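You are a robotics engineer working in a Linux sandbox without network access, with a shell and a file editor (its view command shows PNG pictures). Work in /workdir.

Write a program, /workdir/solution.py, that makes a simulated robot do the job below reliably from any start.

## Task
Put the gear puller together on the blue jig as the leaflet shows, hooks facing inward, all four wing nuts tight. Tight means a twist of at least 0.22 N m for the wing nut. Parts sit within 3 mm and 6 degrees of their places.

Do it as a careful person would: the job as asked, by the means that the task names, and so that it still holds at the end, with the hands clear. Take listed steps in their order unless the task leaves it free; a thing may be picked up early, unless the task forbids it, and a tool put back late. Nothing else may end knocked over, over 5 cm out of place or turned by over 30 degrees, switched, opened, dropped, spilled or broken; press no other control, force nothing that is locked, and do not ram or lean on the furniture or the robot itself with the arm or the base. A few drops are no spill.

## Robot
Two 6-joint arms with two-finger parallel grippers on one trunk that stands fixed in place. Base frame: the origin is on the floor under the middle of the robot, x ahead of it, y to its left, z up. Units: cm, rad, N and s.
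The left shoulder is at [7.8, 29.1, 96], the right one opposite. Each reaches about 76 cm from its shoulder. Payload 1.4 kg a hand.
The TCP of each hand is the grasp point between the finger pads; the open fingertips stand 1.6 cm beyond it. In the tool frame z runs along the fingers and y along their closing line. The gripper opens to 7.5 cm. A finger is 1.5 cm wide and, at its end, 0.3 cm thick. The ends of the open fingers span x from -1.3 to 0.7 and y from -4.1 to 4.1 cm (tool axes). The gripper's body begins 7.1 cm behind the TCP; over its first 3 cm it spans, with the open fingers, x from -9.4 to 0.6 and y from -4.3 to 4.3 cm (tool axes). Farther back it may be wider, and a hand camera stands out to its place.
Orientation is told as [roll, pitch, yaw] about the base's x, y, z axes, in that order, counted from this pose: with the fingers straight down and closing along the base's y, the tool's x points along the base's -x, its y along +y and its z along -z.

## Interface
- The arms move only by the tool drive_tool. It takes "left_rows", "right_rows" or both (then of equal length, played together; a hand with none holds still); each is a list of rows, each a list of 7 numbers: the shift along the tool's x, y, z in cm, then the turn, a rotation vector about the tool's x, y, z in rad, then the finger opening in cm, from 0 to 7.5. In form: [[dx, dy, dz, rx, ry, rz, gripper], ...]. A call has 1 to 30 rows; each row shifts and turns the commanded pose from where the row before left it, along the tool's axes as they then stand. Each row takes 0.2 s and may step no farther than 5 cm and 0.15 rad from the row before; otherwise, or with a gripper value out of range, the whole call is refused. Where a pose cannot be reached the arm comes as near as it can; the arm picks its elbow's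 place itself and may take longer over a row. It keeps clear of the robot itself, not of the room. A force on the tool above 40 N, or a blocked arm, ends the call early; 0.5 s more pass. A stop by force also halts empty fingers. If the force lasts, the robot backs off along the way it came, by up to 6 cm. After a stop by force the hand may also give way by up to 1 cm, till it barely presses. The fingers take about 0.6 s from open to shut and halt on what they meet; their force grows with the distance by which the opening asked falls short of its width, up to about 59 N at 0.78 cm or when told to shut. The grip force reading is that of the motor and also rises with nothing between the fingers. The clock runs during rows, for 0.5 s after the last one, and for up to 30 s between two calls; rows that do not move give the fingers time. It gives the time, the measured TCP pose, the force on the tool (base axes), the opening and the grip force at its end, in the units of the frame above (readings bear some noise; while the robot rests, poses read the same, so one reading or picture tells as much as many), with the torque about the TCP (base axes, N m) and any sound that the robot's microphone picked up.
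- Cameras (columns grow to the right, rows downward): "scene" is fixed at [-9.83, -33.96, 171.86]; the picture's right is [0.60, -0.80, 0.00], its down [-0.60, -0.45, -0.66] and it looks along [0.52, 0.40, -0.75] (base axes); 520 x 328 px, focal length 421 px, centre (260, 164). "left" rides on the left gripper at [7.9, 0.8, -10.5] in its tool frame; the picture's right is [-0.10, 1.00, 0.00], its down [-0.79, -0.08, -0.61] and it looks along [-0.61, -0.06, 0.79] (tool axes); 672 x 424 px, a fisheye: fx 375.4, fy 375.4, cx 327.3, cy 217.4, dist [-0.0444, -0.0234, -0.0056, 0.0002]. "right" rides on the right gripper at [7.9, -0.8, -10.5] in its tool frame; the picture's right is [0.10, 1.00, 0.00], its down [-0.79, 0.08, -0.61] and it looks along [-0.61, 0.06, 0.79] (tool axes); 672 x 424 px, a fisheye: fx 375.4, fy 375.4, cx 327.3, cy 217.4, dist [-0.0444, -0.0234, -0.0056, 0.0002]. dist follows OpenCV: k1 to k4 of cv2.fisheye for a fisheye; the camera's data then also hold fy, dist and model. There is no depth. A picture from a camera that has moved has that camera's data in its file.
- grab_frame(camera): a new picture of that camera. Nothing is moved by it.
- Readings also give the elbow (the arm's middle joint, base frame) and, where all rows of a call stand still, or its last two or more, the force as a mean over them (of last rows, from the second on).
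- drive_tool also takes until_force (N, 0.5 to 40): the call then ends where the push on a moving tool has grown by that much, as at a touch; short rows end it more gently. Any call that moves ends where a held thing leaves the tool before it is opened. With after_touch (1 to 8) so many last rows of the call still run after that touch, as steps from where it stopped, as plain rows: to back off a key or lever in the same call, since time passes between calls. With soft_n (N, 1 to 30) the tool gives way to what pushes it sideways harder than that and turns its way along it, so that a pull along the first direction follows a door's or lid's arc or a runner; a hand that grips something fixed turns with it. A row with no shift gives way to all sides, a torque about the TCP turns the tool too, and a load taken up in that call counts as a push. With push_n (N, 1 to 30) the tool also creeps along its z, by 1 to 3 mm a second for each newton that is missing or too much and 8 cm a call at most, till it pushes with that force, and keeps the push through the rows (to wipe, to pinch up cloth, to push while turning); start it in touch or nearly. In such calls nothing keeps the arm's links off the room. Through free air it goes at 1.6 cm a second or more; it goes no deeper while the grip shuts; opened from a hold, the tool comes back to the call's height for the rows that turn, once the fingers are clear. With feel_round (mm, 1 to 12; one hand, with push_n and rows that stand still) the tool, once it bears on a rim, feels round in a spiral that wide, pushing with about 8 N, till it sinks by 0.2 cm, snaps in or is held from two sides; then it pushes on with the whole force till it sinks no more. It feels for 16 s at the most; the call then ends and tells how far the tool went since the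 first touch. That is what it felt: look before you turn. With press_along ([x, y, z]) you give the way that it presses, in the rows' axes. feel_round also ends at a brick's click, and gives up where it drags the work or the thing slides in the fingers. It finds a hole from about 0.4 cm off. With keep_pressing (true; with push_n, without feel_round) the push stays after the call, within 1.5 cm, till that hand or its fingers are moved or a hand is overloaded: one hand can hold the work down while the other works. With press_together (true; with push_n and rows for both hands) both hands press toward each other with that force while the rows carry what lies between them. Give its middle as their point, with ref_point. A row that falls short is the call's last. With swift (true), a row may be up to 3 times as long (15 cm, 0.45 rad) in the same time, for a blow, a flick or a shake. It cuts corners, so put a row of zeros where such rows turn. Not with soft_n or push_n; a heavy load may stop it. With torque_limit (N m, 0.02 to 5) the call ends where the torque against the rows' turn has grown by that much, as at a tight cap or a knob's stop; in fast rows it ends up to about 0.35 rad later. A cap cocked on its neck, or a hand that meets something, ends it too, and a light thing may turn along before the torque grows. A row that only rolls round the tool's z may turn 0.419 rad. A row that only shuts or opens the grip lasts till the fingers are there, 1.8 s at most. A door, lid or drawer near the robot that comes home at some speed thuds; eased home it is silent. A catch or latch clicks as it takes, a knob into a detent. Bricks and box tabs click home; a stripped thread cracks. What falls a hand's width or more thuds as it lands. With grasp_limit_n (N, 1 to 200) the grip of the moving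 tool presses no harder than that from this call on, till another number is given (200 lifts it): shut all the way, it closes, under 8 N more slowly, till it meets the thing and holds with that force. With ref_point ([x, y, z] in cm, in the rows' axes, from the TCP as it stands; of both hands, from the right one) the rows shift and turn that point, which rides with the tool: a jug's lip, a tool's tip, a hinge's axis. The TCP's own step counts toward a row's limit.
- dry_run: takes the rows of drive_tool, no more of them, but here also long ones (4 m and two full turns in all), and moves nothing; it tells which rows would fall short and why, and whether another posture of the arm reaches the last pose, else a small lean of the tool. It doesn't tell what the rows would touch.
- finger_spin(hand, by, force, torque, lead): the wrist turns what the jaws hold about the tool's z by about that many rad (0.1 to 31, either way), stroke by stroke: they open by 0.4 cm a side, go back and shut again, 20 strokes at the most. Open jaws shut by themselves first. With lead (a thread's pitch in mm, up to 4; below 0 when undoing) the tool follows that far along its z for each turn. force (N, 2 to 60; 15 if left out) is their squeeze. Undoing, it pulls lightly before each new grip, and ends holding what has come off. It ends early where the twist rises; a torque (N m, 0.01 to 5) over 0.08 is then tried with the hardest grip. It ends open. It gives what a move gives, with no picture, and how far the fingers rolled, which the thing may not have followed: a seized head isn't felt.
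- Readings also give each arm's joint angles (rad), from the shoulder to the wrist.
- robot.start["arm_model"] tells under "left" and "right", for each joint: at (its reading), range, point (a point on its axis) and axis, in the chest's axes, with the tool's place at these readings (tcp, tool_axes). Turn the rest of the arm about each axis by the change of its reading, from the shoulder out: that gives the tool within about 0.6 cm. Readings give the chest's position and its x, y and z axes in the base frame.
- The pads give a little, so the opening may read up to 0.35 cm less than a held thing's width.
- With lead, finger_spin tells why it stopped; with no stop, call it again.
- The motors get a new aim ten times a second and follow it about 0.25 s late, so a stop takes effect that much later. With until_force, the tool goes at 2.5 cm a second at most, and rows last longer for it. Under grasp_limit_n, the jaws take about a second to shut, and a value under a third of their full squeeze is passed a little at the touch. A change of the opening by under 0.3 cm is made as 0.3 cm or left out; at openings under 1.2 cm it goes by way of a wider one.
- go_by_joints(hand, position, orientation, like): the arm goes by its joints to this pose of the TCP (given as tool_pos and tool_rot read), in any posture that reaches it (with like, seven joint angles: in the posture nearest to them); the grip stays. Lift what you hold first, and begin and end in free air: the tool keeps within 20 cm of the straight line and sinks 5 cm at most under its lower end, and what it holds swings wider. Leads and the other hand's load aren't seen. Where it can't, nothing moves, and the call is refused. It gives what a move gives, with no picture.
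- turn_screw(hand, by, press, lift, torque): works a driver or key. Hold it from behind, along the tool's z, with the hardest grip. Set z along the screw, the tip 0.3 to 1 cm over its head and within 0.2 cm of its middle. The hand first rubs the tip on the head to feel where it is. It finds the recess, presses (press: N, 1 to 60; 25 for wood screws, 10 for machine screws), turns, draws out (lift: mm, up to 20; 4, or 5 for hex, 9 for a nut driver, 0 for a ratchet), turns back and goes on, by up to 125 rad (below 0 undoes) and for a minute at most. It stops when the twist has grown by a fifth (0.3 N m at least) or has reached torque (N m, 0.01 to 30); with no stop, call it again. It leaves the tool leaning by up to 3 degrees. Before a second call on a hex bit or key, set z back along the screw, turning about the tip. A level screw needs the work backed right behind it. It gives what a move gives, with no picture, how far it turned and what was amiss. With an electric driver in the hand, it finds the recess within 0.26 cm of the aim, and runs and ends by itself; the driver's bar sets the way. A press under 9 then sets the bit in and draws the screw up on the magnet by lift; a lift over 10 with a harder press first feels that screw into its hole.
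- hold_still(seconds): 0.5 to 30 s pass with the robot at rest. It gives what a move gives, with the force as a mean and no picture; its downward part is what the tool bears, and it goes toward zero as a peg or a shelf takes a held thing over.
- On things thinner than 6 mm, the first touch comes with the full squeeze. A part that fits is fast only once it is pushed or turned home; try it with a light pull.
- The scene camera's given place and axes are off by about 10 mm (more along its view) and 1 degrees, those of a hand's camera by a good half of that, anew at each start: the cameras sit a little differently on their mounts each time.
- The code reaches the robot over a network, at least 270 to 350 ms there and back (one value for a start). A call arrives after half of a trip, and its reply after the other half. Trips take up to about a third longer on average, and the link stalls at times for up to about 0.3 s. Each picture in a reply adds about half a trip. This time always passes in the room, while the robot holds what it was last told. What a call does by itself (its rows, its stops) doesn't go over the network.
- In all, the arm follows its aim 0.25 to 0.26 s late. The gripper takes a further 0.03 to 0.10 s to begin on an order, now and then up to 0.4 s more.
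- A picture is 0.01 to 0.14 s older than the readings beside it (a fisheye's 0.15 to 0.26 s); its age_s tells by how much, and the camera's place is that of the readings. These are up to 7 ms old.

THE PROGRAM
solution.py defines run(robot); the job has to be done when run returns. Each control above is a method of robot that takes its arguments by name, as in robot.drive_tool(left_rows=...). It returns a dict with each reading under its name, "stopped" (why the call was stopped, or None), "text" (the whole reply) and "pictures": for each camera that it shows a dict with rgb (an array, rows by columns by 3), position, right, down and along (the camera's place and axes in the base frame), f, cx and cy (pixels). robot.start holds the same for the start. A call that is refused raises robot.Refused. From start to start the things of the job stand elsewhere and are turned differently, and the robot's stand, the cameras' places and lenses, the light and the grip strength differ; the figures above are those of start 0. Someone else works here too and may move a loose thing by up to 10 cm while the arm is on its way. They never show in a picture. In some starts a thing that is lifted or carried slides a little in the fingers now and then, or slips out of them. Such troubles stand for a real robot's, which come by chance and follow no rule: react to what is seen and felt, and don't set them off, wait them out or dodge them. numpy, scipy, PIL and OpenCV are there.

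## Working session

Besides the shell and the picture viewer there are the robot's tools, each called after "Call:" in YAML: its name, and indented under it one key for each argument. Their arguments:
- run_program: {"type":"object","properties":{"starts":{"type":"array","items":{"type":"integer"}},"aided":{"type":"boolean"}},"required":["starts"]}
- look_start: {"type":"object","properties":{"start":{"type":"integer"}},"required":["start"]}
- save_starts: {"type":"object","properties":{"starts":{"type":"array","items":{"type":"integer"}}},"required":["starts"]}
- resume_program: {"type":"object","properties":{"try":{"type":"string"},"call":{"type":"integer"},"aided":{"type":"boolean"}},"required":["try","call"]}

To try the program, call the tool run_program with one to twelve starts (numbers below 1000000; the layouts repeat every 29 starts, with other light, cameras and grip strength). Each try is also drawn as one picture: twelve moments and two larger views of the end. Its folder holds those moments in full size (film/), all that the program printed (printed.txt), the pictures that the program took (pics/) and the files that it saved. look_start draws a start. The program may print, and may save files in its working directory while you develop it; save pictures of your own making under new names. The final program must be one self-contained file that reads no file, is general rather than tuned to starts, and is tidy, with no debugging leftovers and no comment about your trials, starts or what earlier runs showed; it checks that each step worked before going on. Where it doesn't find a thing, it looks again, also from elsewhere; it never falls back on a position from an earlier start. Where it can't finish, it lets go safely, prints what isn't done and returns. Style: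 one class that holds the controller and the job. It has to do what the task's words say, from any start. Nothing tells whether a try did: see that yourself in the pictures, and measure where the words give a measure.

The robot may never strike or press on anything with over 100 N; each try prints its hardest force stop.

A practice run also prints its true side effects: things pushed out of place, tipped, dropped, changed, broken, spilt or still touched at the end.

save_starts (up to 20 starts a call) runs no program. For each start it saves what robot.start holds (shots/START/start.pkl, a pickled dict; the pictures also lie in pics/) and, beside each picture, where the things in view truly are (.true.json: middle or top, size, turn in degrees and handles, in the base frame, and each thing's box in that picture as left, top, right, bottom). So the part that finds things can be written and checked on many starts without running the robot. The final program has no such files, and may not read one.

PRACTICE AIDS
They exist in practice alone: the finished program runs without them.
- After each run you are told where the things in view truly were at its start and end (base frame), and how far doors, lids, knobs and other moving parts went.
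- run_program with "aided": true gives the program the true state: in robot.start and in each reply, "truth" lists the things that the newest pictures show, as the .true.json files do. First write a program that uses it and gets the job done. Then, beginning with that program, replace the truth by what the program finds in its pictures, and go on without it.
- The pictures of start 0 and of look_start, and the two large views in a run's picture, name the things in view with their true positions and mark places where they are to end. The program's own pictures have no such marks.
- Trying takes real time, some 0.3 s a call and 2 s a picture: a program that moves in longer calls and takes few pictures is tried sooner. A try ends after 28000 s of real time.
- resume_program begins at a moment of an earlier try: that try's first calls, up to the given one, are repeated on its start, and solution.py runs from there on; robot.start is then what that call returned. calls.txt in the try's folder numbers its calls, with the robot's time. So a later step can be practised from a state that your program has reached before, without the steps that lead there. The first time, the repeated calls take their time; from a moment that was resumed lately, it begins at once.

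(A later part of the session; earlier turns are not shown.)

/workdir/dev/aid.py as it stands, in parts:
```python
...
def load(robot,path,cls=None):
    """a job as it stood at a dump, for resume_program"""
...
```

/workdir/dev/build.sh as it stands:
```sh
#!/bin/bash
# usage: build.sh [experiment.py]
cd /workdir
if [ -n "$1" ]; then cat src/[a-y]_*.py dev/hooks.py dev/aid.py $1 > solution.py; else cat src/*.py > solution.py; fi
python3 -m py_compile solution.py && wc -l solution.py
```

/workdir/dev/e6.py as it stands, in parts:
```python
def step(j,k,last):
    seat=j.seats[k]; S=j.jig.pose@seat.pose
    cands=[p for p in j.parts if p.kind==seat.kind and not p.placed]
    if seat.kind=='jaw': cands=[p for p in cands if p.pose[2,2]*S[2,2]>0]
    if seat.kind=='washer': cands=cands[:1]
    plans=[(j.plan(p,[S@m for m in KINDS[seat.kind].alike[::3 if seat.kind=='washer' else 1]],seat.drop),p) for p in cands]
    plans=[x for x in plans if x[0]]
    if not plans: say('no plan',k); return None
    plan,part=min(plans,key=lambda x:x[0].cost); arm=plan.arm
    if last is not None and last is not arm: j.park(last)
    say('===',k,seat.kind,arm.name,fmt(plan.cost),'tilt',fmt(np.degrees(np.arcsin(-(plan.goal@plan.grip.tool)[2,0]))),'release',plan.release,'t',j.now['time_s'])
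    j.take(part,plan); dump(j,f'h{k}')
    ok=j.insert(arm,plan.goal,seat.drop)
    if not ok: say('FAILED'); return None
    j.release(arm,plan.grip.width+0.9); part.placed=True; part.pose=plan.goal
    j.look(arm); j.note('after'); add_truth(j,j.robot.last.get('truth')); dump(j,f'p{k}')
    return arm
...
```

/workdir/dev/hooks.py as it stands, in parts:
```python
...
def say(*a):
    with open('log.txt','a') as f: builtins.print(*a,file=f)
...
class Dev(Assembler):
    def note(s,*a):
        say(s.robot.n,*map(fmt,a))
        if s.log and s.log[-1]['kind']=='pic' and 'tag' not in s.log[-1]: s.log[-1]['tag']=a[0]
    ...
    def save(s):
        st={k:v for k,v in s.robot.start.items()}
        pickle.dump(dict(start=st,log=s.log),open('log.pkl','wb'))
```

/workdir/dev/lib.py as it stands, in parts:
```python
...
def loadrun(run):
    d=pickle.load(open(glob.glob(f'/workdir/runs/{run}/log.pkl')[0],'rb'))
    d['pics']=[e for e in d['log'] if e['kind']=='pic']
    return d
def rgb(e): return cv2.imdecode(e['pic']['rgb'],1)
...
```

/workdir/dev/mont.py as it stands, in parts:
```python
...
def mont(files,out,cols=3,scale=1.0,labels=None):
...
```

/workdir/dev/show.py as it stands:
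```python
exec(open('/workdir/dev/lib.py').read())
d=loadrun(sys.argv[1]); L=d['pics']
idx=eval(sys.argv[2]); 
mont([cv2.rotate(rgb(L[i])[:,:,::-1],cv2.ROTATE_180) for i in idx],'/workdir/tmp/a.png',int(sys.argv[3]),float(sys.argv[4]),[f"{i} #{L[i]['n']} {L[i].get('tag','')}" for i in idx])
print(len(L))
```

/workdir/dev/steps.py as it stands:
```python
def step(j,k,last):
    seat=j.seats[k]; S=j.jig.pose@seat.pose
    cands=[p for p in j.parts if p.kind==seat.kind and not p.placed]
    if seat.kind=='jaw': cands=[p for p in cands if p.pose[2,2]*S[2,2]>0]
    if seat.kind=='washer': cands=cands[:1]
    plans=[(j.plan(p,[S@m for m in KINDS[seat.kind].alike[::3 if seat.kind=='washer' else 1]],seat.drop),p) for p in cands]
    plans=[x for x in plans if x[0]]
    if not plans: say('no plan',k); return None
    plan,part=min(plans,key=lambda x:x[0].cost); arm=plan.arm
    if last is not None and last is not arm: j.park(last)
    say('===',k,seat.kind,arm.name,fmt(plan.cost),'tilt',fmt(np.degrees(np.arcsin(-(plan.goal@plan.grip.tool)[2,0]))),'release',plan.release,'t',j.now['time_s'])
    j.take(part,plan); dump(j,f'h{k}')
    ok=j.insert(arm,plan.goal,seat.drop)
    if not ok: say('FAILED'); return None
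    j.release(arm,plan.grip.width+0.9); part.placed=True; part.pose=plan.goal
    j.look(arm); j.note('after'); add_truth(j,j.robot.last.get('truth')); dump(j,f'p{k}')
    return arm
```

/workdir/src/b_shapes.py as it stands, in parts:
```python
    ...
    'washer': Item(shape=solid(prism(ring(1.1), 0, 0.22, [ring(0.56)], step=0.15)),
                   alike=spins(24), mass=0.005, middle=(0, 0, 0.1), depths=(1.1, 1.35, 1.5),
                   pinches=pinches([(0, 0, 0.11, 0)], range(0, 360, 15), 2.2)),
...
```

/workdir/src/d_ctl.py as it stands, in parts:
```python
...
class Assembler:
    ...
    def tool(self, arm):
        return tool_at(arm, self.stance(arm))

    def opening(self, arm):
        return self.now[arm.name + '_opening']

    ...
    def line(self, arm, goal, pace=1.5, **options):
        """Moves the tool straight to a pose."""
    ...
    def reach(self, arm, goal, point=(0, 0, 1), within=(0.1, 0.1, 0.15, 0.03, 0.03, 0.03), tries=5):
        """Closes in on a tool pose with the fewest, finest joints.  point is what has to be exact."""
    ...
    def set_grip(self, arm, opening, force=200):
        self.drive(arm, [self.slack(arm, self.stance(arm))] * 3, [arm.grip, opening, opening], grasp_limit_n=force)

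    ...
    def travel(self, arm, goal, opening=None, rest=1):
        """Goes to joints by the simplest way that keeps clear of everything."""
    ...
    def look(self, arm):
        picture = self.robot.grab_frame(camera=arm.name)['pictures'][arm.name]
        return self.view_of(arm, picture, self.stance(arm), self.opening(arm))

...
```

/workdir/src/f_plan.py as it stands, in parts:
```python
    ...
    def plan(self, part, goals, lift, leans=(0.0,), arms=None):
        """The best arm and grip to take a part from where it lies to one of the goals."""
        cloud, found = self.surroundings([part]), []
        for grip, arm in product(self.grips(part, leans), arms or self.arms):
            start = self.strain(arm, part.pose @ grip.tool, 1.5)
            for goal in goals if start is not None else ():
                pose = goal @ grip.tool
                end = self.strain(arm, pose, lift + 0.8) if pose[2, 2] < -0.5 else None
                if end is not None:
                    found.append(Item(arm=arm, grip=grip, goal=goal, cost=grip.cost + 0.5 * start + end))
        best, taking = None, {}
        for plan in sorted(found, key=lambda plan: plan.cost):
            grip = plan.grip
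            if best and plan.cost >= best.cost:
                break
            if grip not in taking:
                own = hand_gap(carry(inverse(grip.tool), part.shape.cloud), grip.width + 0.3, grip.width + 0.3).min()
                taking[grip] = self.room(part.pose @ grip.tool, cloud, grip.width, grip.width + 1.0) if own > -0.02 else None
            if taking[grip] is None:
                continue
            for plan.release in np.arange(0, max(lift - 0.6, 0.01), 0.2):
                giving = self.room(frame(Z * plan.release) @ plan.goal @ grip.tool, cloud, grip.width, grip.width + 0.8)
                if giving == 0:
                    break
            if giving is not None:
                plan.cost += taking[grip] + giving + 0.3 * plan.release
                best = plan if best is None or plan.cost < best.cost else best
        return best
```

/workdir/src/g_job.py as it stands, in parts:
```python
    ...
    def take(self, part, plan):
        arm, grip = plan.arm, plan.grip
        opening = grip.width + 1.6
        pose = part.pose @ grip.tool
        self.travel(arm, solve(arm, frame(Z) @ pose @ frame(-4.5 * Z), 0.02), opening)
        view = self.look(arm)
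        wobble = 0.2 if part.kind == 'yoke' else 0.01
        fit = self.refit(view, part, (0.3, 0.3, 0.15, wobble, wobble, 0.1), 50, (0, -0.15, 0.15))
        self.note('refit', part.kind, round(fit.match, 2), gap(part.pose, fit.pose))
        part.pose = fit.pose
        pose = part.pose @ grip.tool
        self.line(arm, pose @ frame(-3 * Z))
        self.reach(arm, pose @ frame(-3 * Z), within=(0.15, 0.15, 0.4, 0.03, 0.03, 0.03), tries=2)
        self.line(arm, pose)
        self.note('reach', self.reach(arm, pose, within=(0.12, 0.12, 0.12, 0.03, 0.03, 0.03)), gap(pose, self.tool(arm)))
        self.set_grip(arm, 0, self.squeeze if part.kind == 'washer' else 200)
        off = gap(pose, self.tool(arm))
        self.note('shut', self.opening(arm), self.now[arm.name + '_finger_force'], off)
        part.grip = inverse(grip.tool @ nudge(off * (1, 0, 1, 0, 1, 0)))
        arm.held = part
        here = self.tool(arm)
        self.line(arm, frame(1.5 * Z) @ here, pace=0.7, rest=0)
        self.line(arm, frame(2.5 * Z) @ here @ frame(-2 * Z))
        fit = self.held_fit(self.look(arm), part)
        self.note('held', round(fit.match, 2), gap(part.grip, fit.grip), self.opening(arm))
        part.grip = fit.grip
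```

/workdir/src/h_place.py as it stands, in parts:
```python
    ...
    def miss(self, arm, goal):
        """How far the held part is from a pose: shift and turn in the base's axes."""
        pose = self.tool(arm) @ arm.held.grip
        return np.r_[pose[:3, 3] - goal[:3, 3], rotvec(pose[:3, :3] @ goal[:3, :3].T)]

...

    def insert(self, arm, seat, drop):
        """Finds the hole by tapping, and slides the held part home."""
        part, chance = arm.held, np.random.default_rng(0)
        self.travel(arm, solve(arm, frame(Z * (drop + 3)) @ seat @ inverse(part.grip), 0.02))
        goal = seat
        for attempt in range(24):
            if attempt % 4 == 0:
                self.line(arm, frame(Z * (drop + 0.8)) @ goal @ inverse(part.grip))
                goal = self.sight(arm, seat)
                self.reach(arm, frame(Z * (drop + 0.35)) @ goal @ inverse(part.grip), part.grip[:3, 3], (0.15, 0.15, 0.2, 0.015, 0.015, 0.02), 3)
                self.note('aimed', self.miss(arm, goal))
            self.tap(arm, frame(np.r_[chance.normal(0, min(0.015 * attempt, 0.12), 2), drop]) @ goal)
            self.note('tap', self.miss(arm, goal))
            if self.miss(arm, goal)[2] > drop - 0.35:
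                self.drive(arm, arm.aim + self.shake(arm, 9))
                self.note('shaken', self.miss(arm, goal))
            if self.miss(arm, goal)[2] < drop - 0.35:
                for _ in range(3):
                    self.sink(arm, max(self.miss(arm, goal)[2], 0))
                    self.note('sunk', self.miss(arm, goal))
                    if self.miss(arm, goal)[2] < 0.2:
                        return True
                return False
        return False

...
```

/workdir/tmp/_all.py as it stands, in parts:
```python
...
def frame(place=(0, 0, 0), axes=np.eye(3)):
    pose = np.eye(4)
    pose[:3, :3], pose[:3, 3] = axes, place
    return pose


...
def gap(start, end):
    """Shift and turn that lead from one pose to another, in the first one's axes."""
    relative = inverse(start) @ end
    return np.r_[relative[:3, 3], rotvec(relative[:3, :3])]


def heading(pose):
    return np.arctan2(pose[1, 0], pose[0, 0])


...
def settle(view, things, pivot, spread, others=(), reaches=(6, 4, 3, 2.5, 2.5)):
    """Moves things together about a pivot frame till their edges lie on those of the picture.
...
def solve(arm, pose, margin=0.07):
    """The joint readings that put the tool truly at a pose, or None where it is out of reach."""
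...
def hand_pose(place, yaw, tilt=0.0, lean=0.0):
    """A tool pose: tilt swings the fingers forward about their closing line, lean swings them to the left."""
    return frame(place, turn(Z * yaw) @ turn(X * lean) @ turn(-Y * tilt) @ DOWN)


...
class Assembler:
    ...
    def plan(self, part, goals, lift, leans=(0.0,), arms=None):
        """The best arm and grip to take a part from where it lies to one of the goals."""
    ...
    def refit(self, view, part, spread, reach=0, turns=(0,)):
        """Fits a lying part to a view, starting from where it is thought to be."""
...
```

Call:
resume_program:
  try: "014_start22"
  call: 285
  aided: true

```text
start 22: the program ran to its end; ended at 721 s after 89 calls; force stops 0; side effects: pu washer0 is still touched; pu bolt3 is still touched; picture: runs/015_start22/film.png
truly, at the start (base frame, cm): puller yoke middle [54.0, 40.2, 76.6], turned 84.0 degrees; puller jaw middle [28.5, 31.0, 75.5], turned 177.0 degrees; puller jaw middle [51.4, 6.0, 75.6], turned 75.0 degrees; link bolt middle [54.3, -2.1, 76.0], turned 137.0 degrees; puller link middle [48.4, -28.3, 75.9], turned 0.0 degrees; brass washer middle [32.8, -28.3, 75.8], turned -90.0 degrees; link bolt middle [45.3, -22.7, 76.0], turned -176.0 degrees; puller link middle [48.4, -34.1, 75.9], turned 0.0 degrees; brass washer middle [32.8, -34.1, 75.8], turned -90.0 degrees; link bolt middle [25.3, -21.8, 76.0], turned 66.0 degrees; puller link middle [48.4, -39.9, 75.9], turned 0.0 degrees; brass washer middle [32.8, -39.9, 75.8], turned -90.0 degrees; link bolt middle [29.2, -51.9, 76.0], turned 13.0 degrees; puller link middle [48.4, -45.7, 75.9], turned 0.0 degrees; brass washer middle [32.8, -45.7, 75.8], turned -90.0 degrees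; wing nut middle [22.2, -44.9, 75.1], turned 51.0 degrees
truly, at the end (base frame, cm): puller yoke middle [42.0, -2.0, 77.4], turned 0.0 degrees; puller jaw middle [34.8, -9.7, 77.4], turned -178.0 degrees; puller jaw middle [49.1, -9.7, 77.4], turned -1.0 degrees; link bolt middle [34.2, -4.9, 77.6], turned -180.0 degrees; puller link middle [47.9, -2.0, 76.5], turned -57.0 degrees; brass washer middle [47.0, 0.0, 79.9], turned -44.0 degrees; link bolt middle [49.8, -4.9, 77.6], turned -180.0 degrees; puller link middle [36.0, -2.0, 76.5], turned 58.0 degrees; brass washer middle [32.6, -34.2, 75.8], turned -90.0 degrees; link bolt middle [38.0, 1.0, 77.6], turned 60.0 degrees; puller link middle [47.9, -1.9, 78.2], turned -57.0 degrees; brass washer middle [32.7, -40.0, 75.8], turned -90.0 degrees; puller link middle [36.0, -2.0, 78.2], turned 57.0 degrees; brass washer middle [32.7, -45.8, 75.8], turned -90.0 degrees; wing nut middle [22.1, -44.9, 75.1], turned 54.0 degrees; wing nut middle [38.2, -39.8, 76.0], turned -42.0 degrees
```

```bash
cd /workdir; cat runs/015_start22/log.txt | cut -c1-200; python3 dev/show.py 015_start22 "[i for i,e in enumerate(L) if e.get('tag') in ('held','sight','after')][:6]" 3 0.8
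```

```text
=== 11 washer right 1.74 tilt -0.00 release 0.4 t 529.5
287 refit washer 0.70 [ 11.2  -9.2  -0.2 |  0.0  -0.0   8.6]
291 reach 0.85 [  1.0  -0.8   0.5 |  0.5   0.1   0.1]
292 shut 0.25 7.80 [  0.2  -7.7  -0.5 |  2.1   0.0  -0.1]
295 held 0.13 [  0.0   0.0  -0.0 | -0.0  -0.7   0.0] 0.25
STATE h11 295
298 sight 0.25 0.80 [ -0.5  -0.1   0.3 | -0.1   0.2   0.0] [ -0.1  -1.1   0.3]
301 aimed [ -1.5  -1.1  19.7 | -0.4   0.5  -0.0]
302 tap [  1.0   1.8  19.0 |  0.2  -0.1   0.0]
303 shaken [  1.5   1.6  19.1 | -0.1  -0.0   0.8]
304 tap [  2.9   1.4  19.0 |  0.2  -0.2   0.0]
305 shaken [  2.6   1.4  19.1 | -0.1  -0.1   0.8]
306 tap [  2.1   1.5  19.0 | -0.1  -0.2   0.5]
307 shaken [  2.4   1.7  19.2 | -0.3  -0.1   0.9]
308 tap [  3.3   1.2  18.6 | -0.1  -0.3   0.1]
309 shaken [  6.7   1.7  11.5 | -0.4  -0.7   0.9]
311 sight 0.17 0.81 [ -0.2   0.1   0.1 |  0.1   0.1  -0.0] [  1.2  -0.3   0.7]
314 aimed [ -1.1  -0.4  19.1 | -0.3  -0.1   0.0]
315 tap [  1.2   1.2  17.9 | -0.0  -0.6   0.0]
316 shaken [  6.1   0.1  11.5 | -0.7  -1.4   1.0]
317 tap [  5.0   0.5  11.2 | -0.3  -1.1   0.1]
318 shaken [  4.9   2.0  11.4 | -0.3  -1.1   1.0]
319 tap [  3.7   1.8  11.6 | -0.1  -0.9   0.2]
320 shaken [  4.0   1.5  11.5 | -0.2  -0.8   1.0]
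321 tap [  3.7   2.2  11.6 | -0.1  -0.9   0.6]
322 shaken [  4.3   1.3  11.5 | -0.2  -0.8   1.1]
324 sight 0.27 0.83 [  0.2  -0.0  -0.1 | -0.1  -0.0  -0.0] [  0.8   0.2   0.8]
327 aimed [  1.3  -2.0  18.8 | -0.3   0.1  -0.2]
328 tap [  1.5   0.5  18.2 |  0.1   0.1   0.3]
329 shaken [  2.3   0.4  17.6 | -0.2  -0.1   1.2]
330 tap [  4.1   1.0  15.3 |  0.0  -0.5   0.3]
331 shaken [  4.5   1.4  11.1 | -0.2  -0.4   0.9]
332 tap [  3.3   2.3  11.1 |  0.3  -0.1   0.1]
333 shaken [  2.3   4.2  11.2 |  0.2   0.0   1.4]
334 tap [  2.8   3.4  11.3 |  0.2  -0.1   0.5]
335 shaken [  2.8   3.4  11.0 |  0.0  -0.1   1.1]
337 sight 0.20 0.82 [  0.1   0.1  -0.1 |  0.1  -0.1  -0.0] [  0.8   0.0   0.7]
340 aimed [  2.3   0.5  18.4 |  0.3  -0.3  -0.0]
341 tap [  4.4   1.3  11.2 |  0.3  -0.3  -0.0]
342 shaken [  4.9   1.7  11.4 |  0.2  -0.4   1.1]
343 tap [  3.4   2.7  11.5 |  0.2  -0.3   0.6]
344 shaken [  4.0   1.6  11.2 |  0.1  -0.1   1.2]
345 tap [  2.7   3.1  11.4 |  0.2  -0.1   0.8]
346 shaken [  3.8   2.7  11.4 |  0.3  -0.1   1.1]
347 tap [  2.6   2.1  11.4 |  0.2   0.0   0.3]
348 shaken [  3.4   2.8  11.1 |  0.2  -0.1   1.1]
350 sight 0.27 0.80 [ -0.1  -0.1   0.1 | -0.0  -0.0   0.0] [  0.6  -0.5   0.6]
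353 aimed [ -0.2  -0.4  19.1 |  0.0  -0.0  -0.1]
354 tap [  0.2  -1.0  18.3 |  0.1   0.0  -0.2]
355 shaken [  0.4  -0.6  18.2 | -0.4   0.1   0.7]
356 tap [  0.2  -0.6  18.0 | -0.4   0.1  -0.0]
357 shaken [  2.0  -2.2  17.7 | -0.7  -0.1   0.7]
358 tap [  1.7  -1.6  17.7 | -0.6  -0.1   0.3]
359 shaken [  1.9  -1.6  17.6 | -0.9  -0.1   0.9]
360 tap [  2.7  -1.9  17.2 | -0.7  -0.0  -0.1]
361 shaken [  7.2  -3.7  11.5 | -1.3  -0.7   0.5]
363 sight 0.19 0.80 [  0.4  -0.1  -0.2 | -0.0  -0.0   0.0] [  0.1  -0.2   0.8]
366 aimed [  2.0  -3.2  17.5 | -0.4   0.1  -0.1]
367 tap [  2.4  -4.1  16.1 | -0.2   0.5  -0.4]
368 shaken [  2.9  -4.5  15.6 | -0.3   0.6   0.5]
369 tap [  4.7  -7.4  10.8 | -0.5   0.9  -0.1]
370 shaken [  5.2  -7.2  11.0 | -0.5   0.9   0.3]
371 tap [  5.2  -7.5  10.7 |  0.3   1.4  -0.2]
372 shaken [  5.0  -7.2  10.5 |  0.2   1.6   0.5]
373 tap [  5.5  -6.6  10.4 |  1.3   2.2  -0.2]
374 shaken [  5.5  -6.7  10.6 |  1.3   2.3   0.5]
FAILED
8
```

View /workdir/tmp/a.png

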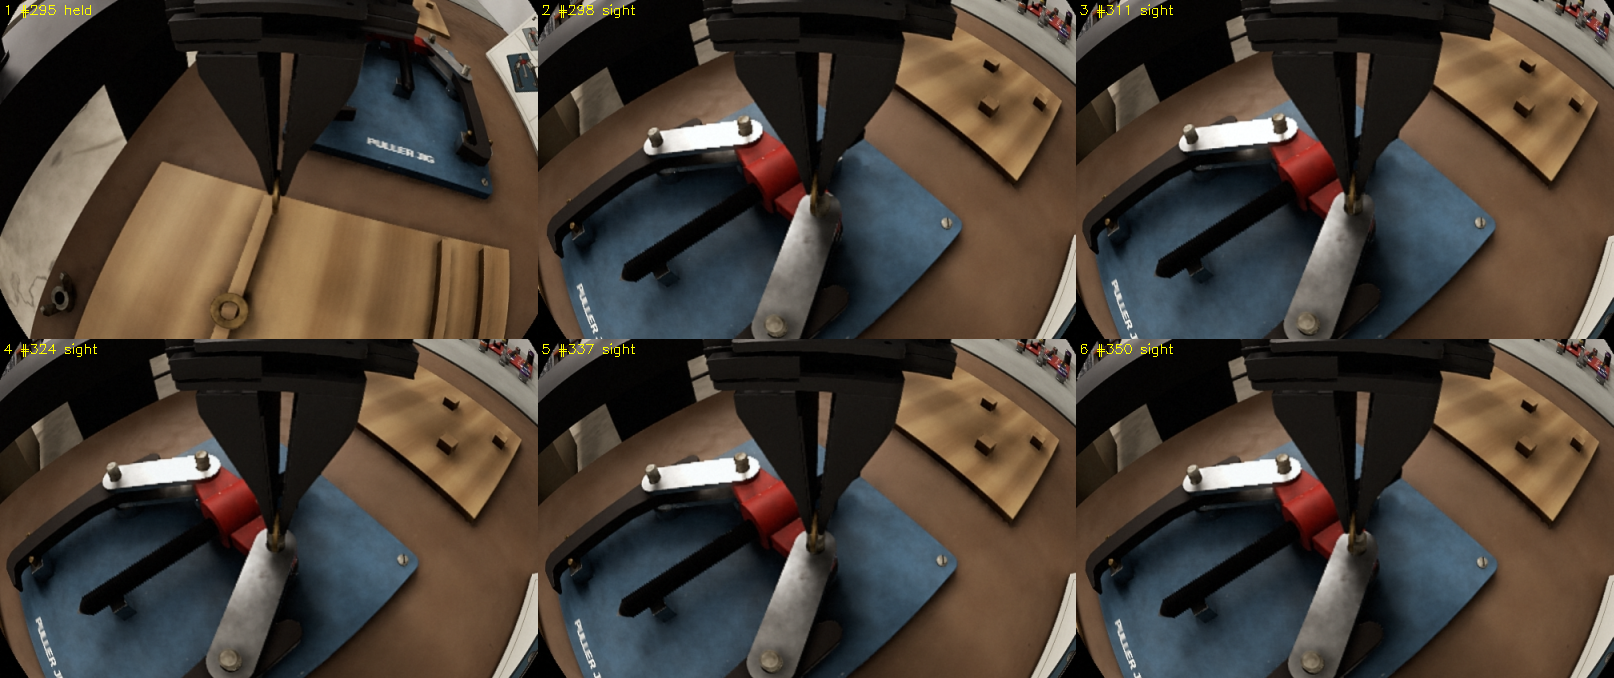

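```bash
cd /workdir; cat dev/steps.py - > dev/e7.py <<'E'
def run(robot):
    j=load(robot,'/workdir/runs/014_start22/state_p10.pkl'); arm=j.arms[1]
    try:
        W=[p for p in j.parts if p.kind=='washer']; board=j.fixtures[1]
        for k,(part,depth) in enumerate(zip(W,(1.1,0.9,1.1,0.75))):
            yaw=heading(board.pose)+np.pi/2-0.04
            pose=lambda: hand_pose(part.pose[:3,3]+Z*(0.11+depth),yaw)@frame((0.1,0,0))
            j.travel(arm,solve(arm,frame(Z*5)@pose()),3.8)
            v=j.look(arm); f=j.refit(v,part,(0.3,0.3,0.01,0.001,0.001,0.001),50); j.note('refit',f.match,gap(part.pose,f.pose)); 
            if k==0:
                d=f.pose[:3,3]-part.pose[:3,3]; board.pose=frame(d)@board.pose
                for w in W[1:]: w.pose=frame(d)@w.pose
            part.pose=f.pose
            b=settle(v,[(board.shape,board.pose)],frame(part.pose[:3,3]),np.array([.5,.5,.5,.02,.02,.05]),[(w.shape,w.pose) for w in W],(12,10,8,6,4,3,2.5,2.5))
            j.note('board',b.match,gap(frame(part.pose[:3,3]),b.motion@frame(part.pose[:3,3])))
            j.line(arm,frame(Z*2)@pose()); j.line(arm,pose()); j.reach(arm,pose(),within=(.08,.08,.08,.02,.02,.03)); j.note('at',gap(pose(),j.tool(arm)))
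            v=j.look(arm); f=j.refit(v,part,(0.3,0.3,0.3,0.001,0.001,0.001),0); j.note('near',f.match,gap(part.pose,f.pose))
            for op in (2.6,2.3,2.0) if k<2 else (2.6,):
                j.set_grip(arm,op); j.look(arm); j.note('op%.1f'%op,j.opening(arm),j.now['right_finger_force'],gap(pose(),j.tool(arm)))
            if k>=2:
                j.set_grip(arm,0,5); j.look(arm); j.note('limit',j.opening(arm),j.now['right_finger_force'],gap(pose(),j.tool(arm)))
            j.line(arm,frame(Z*1.5)@j.tool(arm)); j.look(arm); j.note('up',j.opening(arm),j.now['right_finger_force'])
            j.line(arm,frame(Z*0.1)@pose()); j.set_grip(arm,3.8); j.line(arm,frame(Z*3)@j.tool(arm))
    except Exception: say(traceback.format_exc())
    finally: j.save()
E
dev/build.sh dev/e7.py
cat > dev/zoom.py <<'E'
exec(open('/workdir/dev/lib.py').read())
d=loadrun(sys.argv[1]); L=d['pics']
idx=eval(sys.argv[2]); w=int(sys.argv[5]) if len(sys.argv)>5 else 200
mont([cv2.rotate(rgb(L[i])[:,:,::-1],cv2.ROTATE_180)[235-w*2//5:235+w*2//5,345-w//2:345+w//2] for i in idx],'/workdir/tmp/a.png',int(sys.argv[3]),float(sys.argv[4]),[f"{i} #{L[i]['n']} {L[i].get('tag','')}" for i in idx])
print(len(L))
E
```

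```text
1173 solution.py
```

Call:
resume_program:
  try: "014_start22"
  call: 285

```text
start 22: the program ran to its end; ended at 590 s after 46 calls; force stops 0; side effects: none; picture: runs/016_start22/film.png
truly, at the start (base frame, cm): puller yoke middle [54.0, 40.2, 76.6], turned 84.0 degrees; puller jaw middle [28.5, 31.0, 75.5], turned 177.0 degrees; puller jaw middle [51.4, 6.0, 75.6], turned 75.0 degrees; link bolt middle [54.3, -2.1, 76.0], turned 137.0 degrees; puller link middle [48.4, -28.3, 75.9], turned 0.0 degrees; brass washer middle [32.8, -28.3, 75.8], turned -90.0 degrees; link bolt middle [45.3, -22.7, 76.0], turned -176.0 degrees; puller link middle [48.4, -34.1, 75.9], turned 0.0 degrees; brass washer middle [32.8, -34.1, 75.8], turned -90.0 degrees; link bolt middle [25.3, -21.8, 76.0], turned 66.0 degrees; puller link middle [48.4, -39.9, 75.9], turned 0.0 degrees; brass washer middle [32.8, -39.9, 75.8], turned -90.0 degrees; link bolt middle [29.2, -51.9, 76.0], turned 13.0 degrees; puller link middle [48.4, -45.7, 75.9], turned 0.0 degrees; brass washer middle [32.8, -45.7, 75.8], turned -90.0 degrees; wing nut middle [22.2, -44.9, 75.1], turned 51.0 degrees
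truly, at the end (base frame, cm): puller jaw middle [34.8, -9.7, 77.4], turned -178.0 degrees; puller jaw middle [49.1, -9.6, 77.4], turned -2.0 degrees; brass washer middle [32.4, -28.3, 75.8], turned -90.0 degrees; brass washer middle [32.7, -34.1, 75.8], turned -90.0 degrees; brass washer middle [32.6, -39.9, 75.8], turned -90.0 degrees; puller link middle [36.0, -2.0, 78.2], turned 57.0 degrees; brass washer middle [32.8, -45.7, 75.8], turned -90.0 degrees; wing nut middle [22.2, -44.9, 75.1], turned 51.0 degrees; wing nut middle [38.4, -39.7, 76.0], turned -43.0 degrees; wing nut middle [20.9, -39.1, 75.1], turned 80.0 degrees; wing nut middle [70.1, -41.8, 75.1], turned 95.0 degrees; small parts board middle [39.0, -37.0, 74.8], turned -90.0 degrees; yoke board middle [39.4, 30.2, 75.1], turned -93.0 degrees; orange banded deep socket middle [26.5, 88.5, 77.9], turned -74.0 degrees
```

```bash
cd /workdir; cat runs/016_start22/log.txt | cut -c1-200; python3 dev/zoom.py 016_start22 "[i for i,e in enumerate(L) if e.get('tag') not in ('refit',)]" 5 2 160
```

```text
287 refit 0.68 [ 11.2  -8.7  -0.0 |  0.0  -0.0  -0.0]
287 board 0.86 [  0.5  -0.6  -0.4 | -0.3   0.2  -2.7]
289 at [ -0.7   0.8   0.2 |  0.0   0.0  -0.4]
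290 near 0.76 [  0.2   1.5   0.1 | -0.0  -0.0  -0.0]
292 op2.6 2.64 0.00 [ -0.1   0.5   0.2 |  0.1  -0.0  -0.2]
294 op2.3 2.33 0.20 [ -0.3   0.5   0.2 |  0.1  -0.1  -0.2]
296 op2.0 2.11 10.70 [ -0.0   0.5   0.2 |  0.1  -0.0  -0.2]
298 up 2.11 10.90
303 refit 0.67 [ -0.3  -1.0  -0.0 | -0.0  -0.0  -0.0]
303 board 0.86 [ -1.0  -0.3  -0.6 | -0.1   0.1  -2.4]
305 at [ -0.4   0.2   0.7 |  0.1  -0.1   0.1]
306 near 0.72 [ -0.0  -0.2   0.1 | -0.0  -0.0  -0.0]
308 op2.6 2.60 0.00 [  0.4   0.0   0.8 |  0.1  -0.0   0.1]
310 op2.3 2.33 0.10 [  0.3  -0.2   0.7 |  0.1   0.1   0.1]
312 op2.0 2.11 10.60 [ -1.0  -0.5   0.7 |  0.2   0.1  -0.2]
314 up 2.11 10.50
319 refit 0.69 [ -0.7  -3.4   0.0 | -0.0  -0.0   0.0]
319 board 0.84 [ -3.6   0.8  -0.5 | -0.0   0.2  -2.5]
321 at [ -0.7   0.0   0.0 |  0.1  -0.0  -0.2]
322 near 0.70 [  0.3   0.0  -0.2 | -0.0  -0.0  -0.0]
324 op2.6 2.64 0.00 [ -2.0  -0.4  -0.1 |  0.1  -0.0  -0.4]
326 limit 2.14 6.30 [ -0.7   0.2  -0.0 |  0.1  -0.0  -0.1]
328 up 2.14 6.60
Traceback (most recent call last):
  File "solution.py", line 1156, in run
    j.travel(arm,solve(arm,frame(Z*5)@pose()),3.8)
    ~~~~~~~~^^^^^^^^^^^^^^^^^^^^^^^^^^^^^^^^^^^^^^
  File "solution.py", line 719, in travel
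    ends = [min(self.headroom(arm, joints, cloud, tree, opening) - 0.1, 2.5) for joints in (start, goal)]
                ~~~~~~~~~~~~~^^^^^^^^^^^^^^^^^^^^^^^^^^^^^^^^^^^
  File "solution.py", line 707, in headroom
    tool = tool_at(arm, joints)
  File "solution.py", line 515, in tool_at
    return forward(arm, joints)[0]
           ~~~~~~~^^^^^^^^^^^^^
  File "solution.py", line 504, in forward
    angles = (joints + arm.error[:6] * true - HOME) * arm.signs
              ~~~~~~~^~~~~~~~~~~~~~~~~~~~~~
TypeError: unsupported operand type(s) for +: 'NoneType' and 'float'

17
```

View /workdir/tmp/a.png

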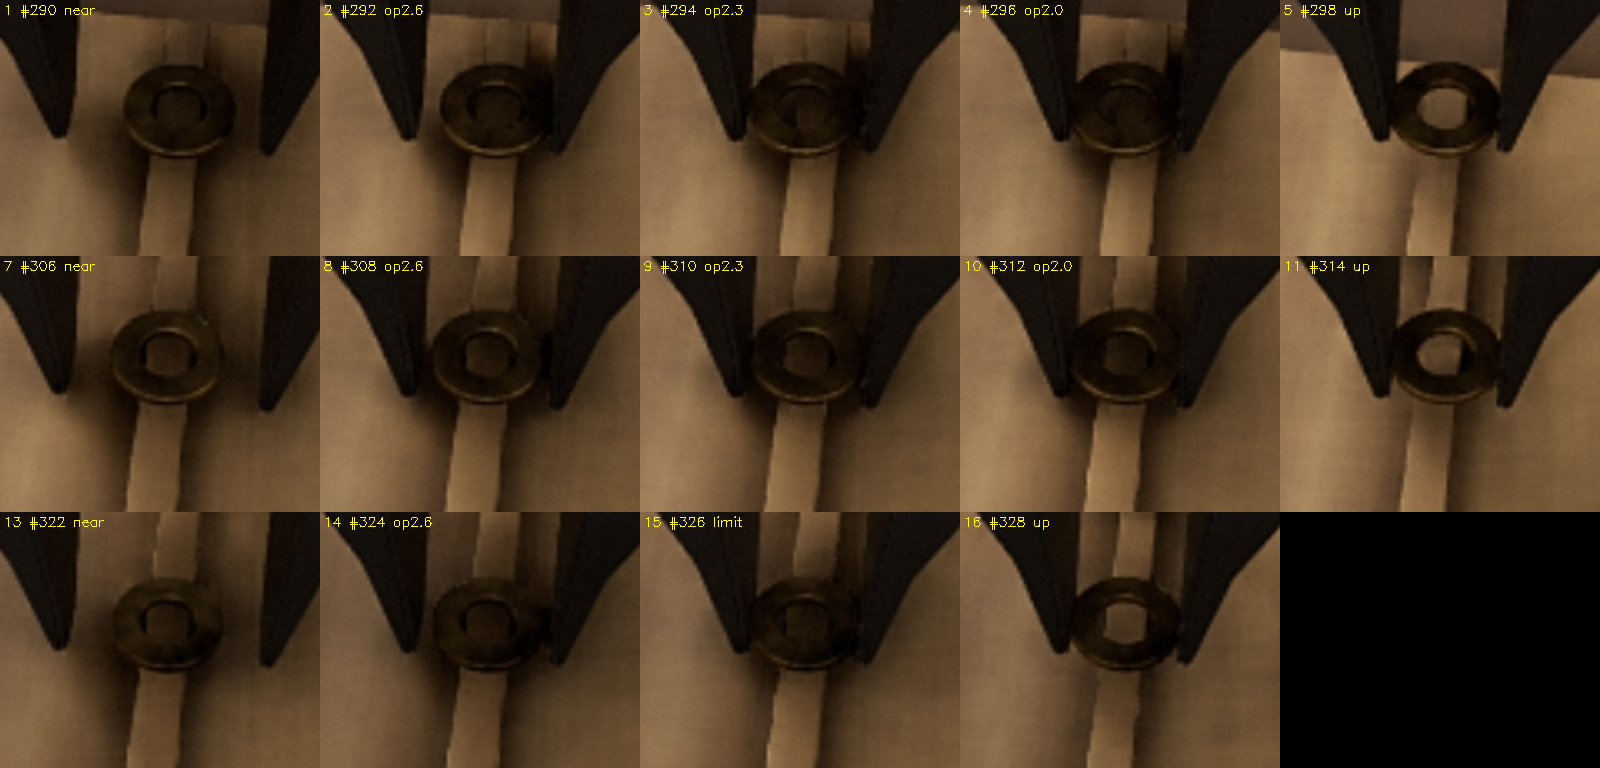

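```bash
cd /workdir; python3 - <<'E'
p='/workdir/src/b_shapes.py'; s=open(p).read()
s=s.replace("depths=(1.1, 1.35, 1.5),","depths=(1.0,),")
open(p,'w').write(s)
p='/workdir/src/g_job.py'; s=open(p).read()
s=s.replace("self.set_grip(arm, 0, self.squeeze if part.kind == 'washer' else 200)","self.set_grip(arm, 0, 12 if part.kind == 'washer' else 200)")
open(p,'w').write(s)
p='/workdir/src/h_place.py'; s=open(p).read()
s=s.replace("def insert(self, arm, seat, drop):","def insert(self, arm, seat, drop, short=0.0):").replace("max(self.miss(arm, goal)[2], 0))","max(self.miss(arm, goal)[2] - short, 0))").replace("self.miss(arm, goal)[2] < 0.2:","self.miss(arm, goal)[2] < short + 0.2:")
open(p,'w').write(s)
p='/workdir/dev/steps.py'; s=open(p).read()
s=s.replace("j.insert(arm,plan.goal,seat.drop)","j.insert(arm,plan.goal,seat.drop,0.45*(seat.kind=='washer'))").replace("cands=cands[:1]","cands=cands[-1:] if k==11 else cands[:1]")
open(p,'w').write(s)
E
cat dev/steps.py - > dev/e6.py <<'E'
def run(robot):
    j=load(robot,'/workdir/runs/014_start22/state_p10.pkl')
    for p in j.parts:
        if p.kind=='washer': p.pose=frame((1.1,-1.0,0))@p.pose
    j.fixtures[1].pose=frame((1.1,-1.0,0))@j.fixtures[1].pose
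    try:
        last=j.arms[1]
        for k in range(11,15):
            last=step(j,k,last)
            if last is None: break
        say([(p.kind,p.pose[:3,3],p.pose[2,2]) for p in j.parts if p.kind=='nut'])
    except Exception: say(traceback.format_exc())
    finally: j.save()
E
dev/build.sh dev/e6.py
```

```text
1161 solution.py
```

Call:
resume_program:
  try: "014_start22"
  call: 285
  aided: true

```text
start 22: the program ran to its end; ended at 530 s after 0 calls; force stops 0; side effects: none; picture: runs/017_start22/film.png
truly, at the start (base frame, cm): puller yoke middle [54.0, 40.2, 76.6], turned 84.0 degrees; puller jaw middle [28.5, 31.0, 75.5], turned 177.0 degrees; puller jaw middle [51.4, 6.0, 75.6], turned 75.0 degrees; link bolt middle [54.3, -2.1, 76.0], turned 137.0 degrees; puller link middle [48.4, -28.3, 75.9], turned 0.0 degrees; brass washer middle [32.8, -28.3, 75.8], turned -90.0 degrees; link bolt middle [45.3, -22.7, 76.0], turned -176.0 degrees; puller link middle [48.4, -34.1, 75.9], turned 0.0 degrees; brass washer middle [32.8, -34.1, 75.8], turned -90.0 degrees; link bolt middle [25.3, -21.8, 76.0], turned 66.0 degrees; puller link middle [48.4, -39.9, 75.9], turned 0.0 degrees; brass washer middle [32.8, -39.9, 75.8], turned -90.0 degrees; link bolt middle [29.2, -51.9, 76.0], turned 13.0 degrees; puller link middle [48.4, -45.7, 75.9], turned 0.0 degrees; brass washer middle [32.8, -45.7, 75.8], turned -90.0 degrees; wing nut middle [22.2, -44.9, 75.1], turned 51.0 degrees
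truly, at the end (base frame, cm): puller yoke middle [42.0, -2.0, 77.4], turned 0.0 degrees; puller jaw middle [34.8, -9.7, 77.4], turned -178.0 degrees; puller jaw middle [49.1, -9.6, 77.4], turned -2.0 degrees; link bolt middle [34.2, -4.9, 77.6], turned -180.0 degrees; puller link middle [47.9, -2.0, 76.5], turned -57.0 degrees; link bolt middle [49.8, -4.9, 77.6], turned -180.0 degrees; brass washer middle [32.8, -34.1, 75.8], turned -90.0 degrees; link bolt middle [38.0, 1.0, 77.6], turned 60.0 degrees; puller link middle [47.9, -2.0, 78.2], turned -57.0 degrees; brass washer middle [32.8, -39.9, 75.8], turned -90.0 degrees; link bolt middle [46.0, 1.0, 77.6], turned 120.0 degrees; puller link middle [36.0, -2.0, 78.2], turned 57.0 degrees; brass washer middle [32.8, -45.7, 75.8], turned -90.0 degrees; wing nut middle [22.2, -44.9, 75.1], turned 51.0 degrees; wing nut middle [38.4, -39.7, 76.0], turned -43.0 degrees; wing nut middle [20.9, -39.1, 75.1], turned 80.0 degrees
```

```bash
cd /workdir; cat runs/017_start22/log.txt | cut -c1-300 | head -90; python3 - <<'E'
import json,glob
import numpy as np
for s in range(29):
    T=[t for c in ('scene','left','right') for t in json.load(open(f'/workdir/shots/{s}/pics/000_{c}.true.json'))['things']]
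    L=[t for t in T if t['name']=='puller link']
    if not L: print(s,'?'); continue
    c=max(L,key=lambda t:t['centre'][1])['centre']; x,y=c[0]-6.3,c[1]+23.3
    print(s,(round(x),round(y)),[round(min(np.hypot(x+a-6,y+b-30),np.hypot(x+a-6,y+b+30))) for a,b in ((4,6),(7.8,0),(-4,6),(-7.8,0))],end='; ')
E
```

```text
no plan 11
[('nut', array([ 22.2, -44.9,  74. ]), np.float64(1.0)), ('nut', array([ 38.4, -39.7,  74.9]), np.float64(1.0))]
0 (47, 15) [46, 51, 38, 37]; 1 (47, 5) [49, 55, 42, 42]; 2 (47, -5) [54, 55, 47, 42]; 3 (51, 4) [53, 59, 46, 46]; 4 (47, 25) [45, 49, 37, 34]; 5 (47, -5) [54, 55, 47, 42]; 6 (44, -4) [50, 52, 44, 39]; 7 (47, 15) [46, 51, 38, 37]; 8 (59, 16) [58, 62, 50, 47]; 9 (52, -5) [58, 59, 51, 46]; 10 (50, -13) [53, 54, 46, 40]; 11 (42, 20) [40, 45, 32, 30]; 12 (42, 30) [41, 44, 33, 28]; 13 (42, 0) [47, 53, 40, 41]; 14 (47, 5) [49, 55, 42, 42]; 15 (42, -20) [43, 45, 36, 30]; 16 (48, 16) [46, 51, 38, 36]; 17 (42, -5) [49, 51, 43, 38]; 18 (50, 26) [48, 52, 40, 37]; 19 (42, 30) [41, 44, 33, 28]; 20 (37, 25) [35, 39, 27, 24]; 21 (42, 30) [41, 44, 33, 28]; 22 (42, -5) [49, 51, 43, 38]; 23 (42, 20) [40, 45, 32, 30]; 24 (47, 5) [49, 55, 42, 42]; 25 (52, -10) [56, 57, 49, 43]; 26 (47, 5) [49, 55, 42, 42]; 27 (52, 15) [51, 56, 43, 41]; 28 (47, 5) [49, 55, 42, 42]; 
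```

```bash
cd /workdir; sed -i 's/np.arange(0, max(lift - 0.6, 0.01), 0.2)/np.arange(0, max(lift - 0.45, 0.01), 0.2)/' src/f_plan.py; dev/build.sh dev/e6.py
```

```text
1161 solution.py
```

Call:
resume_program:
  try: "014_start22"
  call: 285
  aided: true

```text
start 22: the program ran to its end; ended at 709 s after 85 calls; force stops 0; side effects: none; picture: runs/018_start22/film.png
truly, at the start (base frame, cm): puller yoke middle [54.0, 40.2, 76.6], turned 84.0 degrees; puller jaw middle [28.5, 31.0, 75.5], turned 177.0 degrees; puller jaw middle [51.4, 6.0, 75.6], turned 75.0 degrees; link bolt middle [54.3, -2.1, 76.0], turned 137.0 degrees; puller link middle [48.4, -28.3, 75.9], turned 0.0 degrees; brass washer middle [32.8, -28.3, 75.8], turned -90.0 degrees; link bolt middle [45.3, -22.7, 76.0], turned -176.0 degrees; puller link middle [48.4, -34.1, 75.9], turned 0.0 degrees; brass washer middle [32.8, -34.1, 75.8], turned -90.0 degrees; link bolt middle [25.3, -21.8, 76.0], turned 66.0 degrees; puller link middle [48.4, -39.9, 75.9], turned 0.0 degrees; brass washer middle [32.8, -39.9, 75.8], turned -90.0 degrees; link bolt middle [29.2, -51.9, 76.0], turned 13.0 degrees; puller link middle [48.4, -45.7, 75.9], turned 0.0 degrees; brass washer middle [32.8, -45.7, 75.8], turned -90.0 degrees; wing nut middle [22.2, -44.9, 75.1], turned 51.0 degrees
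truly, at the end (base frame, cm): puller yoke middle [42.0, -2.0, 77.4], turned 0.0 degrees; puller jaw middle [34.9, -9.7, 77.4], turned -178.0 degrees; puller jaw middle [49.2, -9.7, 77.4], turned -1.0 degrees; link bolt middle [34.2, -4.9, 77.6], turned -180.0 degrees; puller link middle [47.9, -2.0, 76.5], turned -57.0 degrees; brass washer middle [49.8, -4.9, 78.6], turned 124.0 degrees; link bolt middle [49.8, -4.9, 77.6], turned -180.0 degrees; brass washer middle [38.0, 1.0, 78.6], turned 39.0 degrees; link bolt middle [38.0, 1.0, 77.6], turned 60.0 degrees; puller link middle [48.0, -1.9, 78.2], turned -56.0 degrees; brass washer middle [34.1, -4.9, 78.6], turned 34.0 degrees; puller link middle [36.0, -2.0, 78.2], turned 57.0 degrees; wing nut middle [22.2, -44.9, 75.1], turned 51.0 degrees; wing nut middle [38.4, -39.7, 76.0], turned -43.0 degrees; wing nut middle [20.9, -39.1, 75.1], turned 80.0 degrees; wing nut middle [70.1, -41.8, 75.1], turned 95.0 degrees
```

```bash
cd /workdir; cat runs/018_start22/log.txt | cut -c1-300 | head -70
```

```text
=== 11 washer right 2.29 tilt -0.00 release 0.6000000000000001 t 529.5
287 refit washer 0.63 [  1.9 -24.5  -0.1 |  0.0   0.0  -8.5]
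292 reach 0.87 [  1.1  -0.1   0.8 | -0.1  -0.1  -0.1]
293 shut 2.11 13.60 [  1.1   0.3   0.7 | -0.2  -0.1  -0.1]
296 held 0.74 [ -0.6   0.5  -0.6 |  0.4   0.6   0.7] 2.11
STATE h11 296
300 sight 0.68 0.77 [  0.0  -0.1  -0.0 |  0.3  -0.3  -0.1] [ -0.4  -1.1   0.7]
303 aimed [  0.7   0.3  13.3 | -0.3   0.5   0.2]
304 tap [ -0.2  -0.3   9.3 | -0.6   0.7  -0.0]
305 shaken [  0.3  -0.5   5.1 | -0.7   0.9   0.7]
306 sunk [ -0.6  -0.2   4.1 | -0.6   1.0   0.3]
309 after
STATE p11 309
=== 12 washer right 2.40 tilt -0.00 release 0.6000000000000001 t 578.2
312 refit washer 0.71 [  1.2 -17.6   0.2 | -0.0   0.0   8.5]
315 reach 0.62 [  0.2  -0.1  -0.4 | -0.0  -0.1   1.1]
316 shut 2.14 8.00 [  0.9   0.2  -0.8 | -0.1  -0.0   1.0]
319 held 0.75 [ -0.3   0.4  -0.4 | -0.1  -0.2   0.6] 2.14
STATE h12 319
322 sight 0.76 0.74 [  0.0   0.1  -0.1 |  0.2  -0.0   0.1] [ -0.9  -0.8   0.5]
324 aimed [  0.4  -1.5  15.3 | -0.2   0.4  -0.7]
325 tap [ -0.8  -0.9   4.0 | -0.1   1.2  -0.3]
326 sunk [  0.4  -2.2   3.6 |  0.1   1.1  -0.8]
329 after
STATE p12 329
=== 13 washer right 2.05 tilt -0.00 release 0.6000000000000001 t 621.5
332 refit washer 0.74 [  1.3 -21.1  -0.3 | -0.0   0.0   0.1]
336 reach 0.77 [  0.4   0.8   0.5 | -0.5   0.5  -0.0]
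337 shut 2.11 14.20 [  0.3   0.8   0.4 | -0.6   0.6  -0.1]
340 held 0.73 [  0.0   0.4  -0.2 | -0.3  -0.9   0.5] 2.11
STATE h13 340
343 sight 0.73 0.80 [ -0.1   0.1  -0.1 | -0.1  -0.3   0.1] [  0.3  -1.5   0.3]
345 aimed [  0.2  -0.2  17.0 | -0.1  -0.1  -0.2]
346 tap [ -1.0   0.9   7.9 | -0.1   0.4   0.2]
347 sunk [ -1.6   0.4   5.0 | -0.3   0.6  -0.2]
350 after
STATE p13 350
=== 14 washer right 2.04 tilt -0.00 release 0.6000000000000001 t 665.8
352 refit washer 0.71 [  1.1 -22.4  -0.1 | -0.0   0.0   8.5]
356 reach 0.63 [  0.8  -0.2  -0.7 |  0.1  -0.3   1.1]
357 shut 2.11 13.80 [  2.4   0.5  -0.8 |  0.1  -0.2   0.7]
360 held 0.75 [ -0.7   0.5  -1.1 |  0.2  -0.2   1.1] 2.11
STATE h14 360
363 sight 0.77 0.74 [ -0.0   0.0  -0.0 |  0.1  -0.7   0.1] [ -0.2  -0.7  -0.2]
364 aimed [ -0.4  -0.7  16.4 |  0.0  -0.0  -0.2]
365 tap [  0.5  -1.2   8.2 | -0.0   0.4  -0.0]
366 shaken [  1.2  -0.4   7.5 |  0.1   0.3   0.7]
367 sunk [ -0.1  -0.3   3.2 | -0.0   0.6   0.5]
370 after
STATE p14 370
[('nut', array([ 22.2, -44.9,  74. ]), np.float64(1.0)), ('nut', array([ 38.4, -39.7,  74.9]), np.float64(1.0)), ('nut', array([ 20.9, -39.1,  74. ]), np.float64(1.0))]
```

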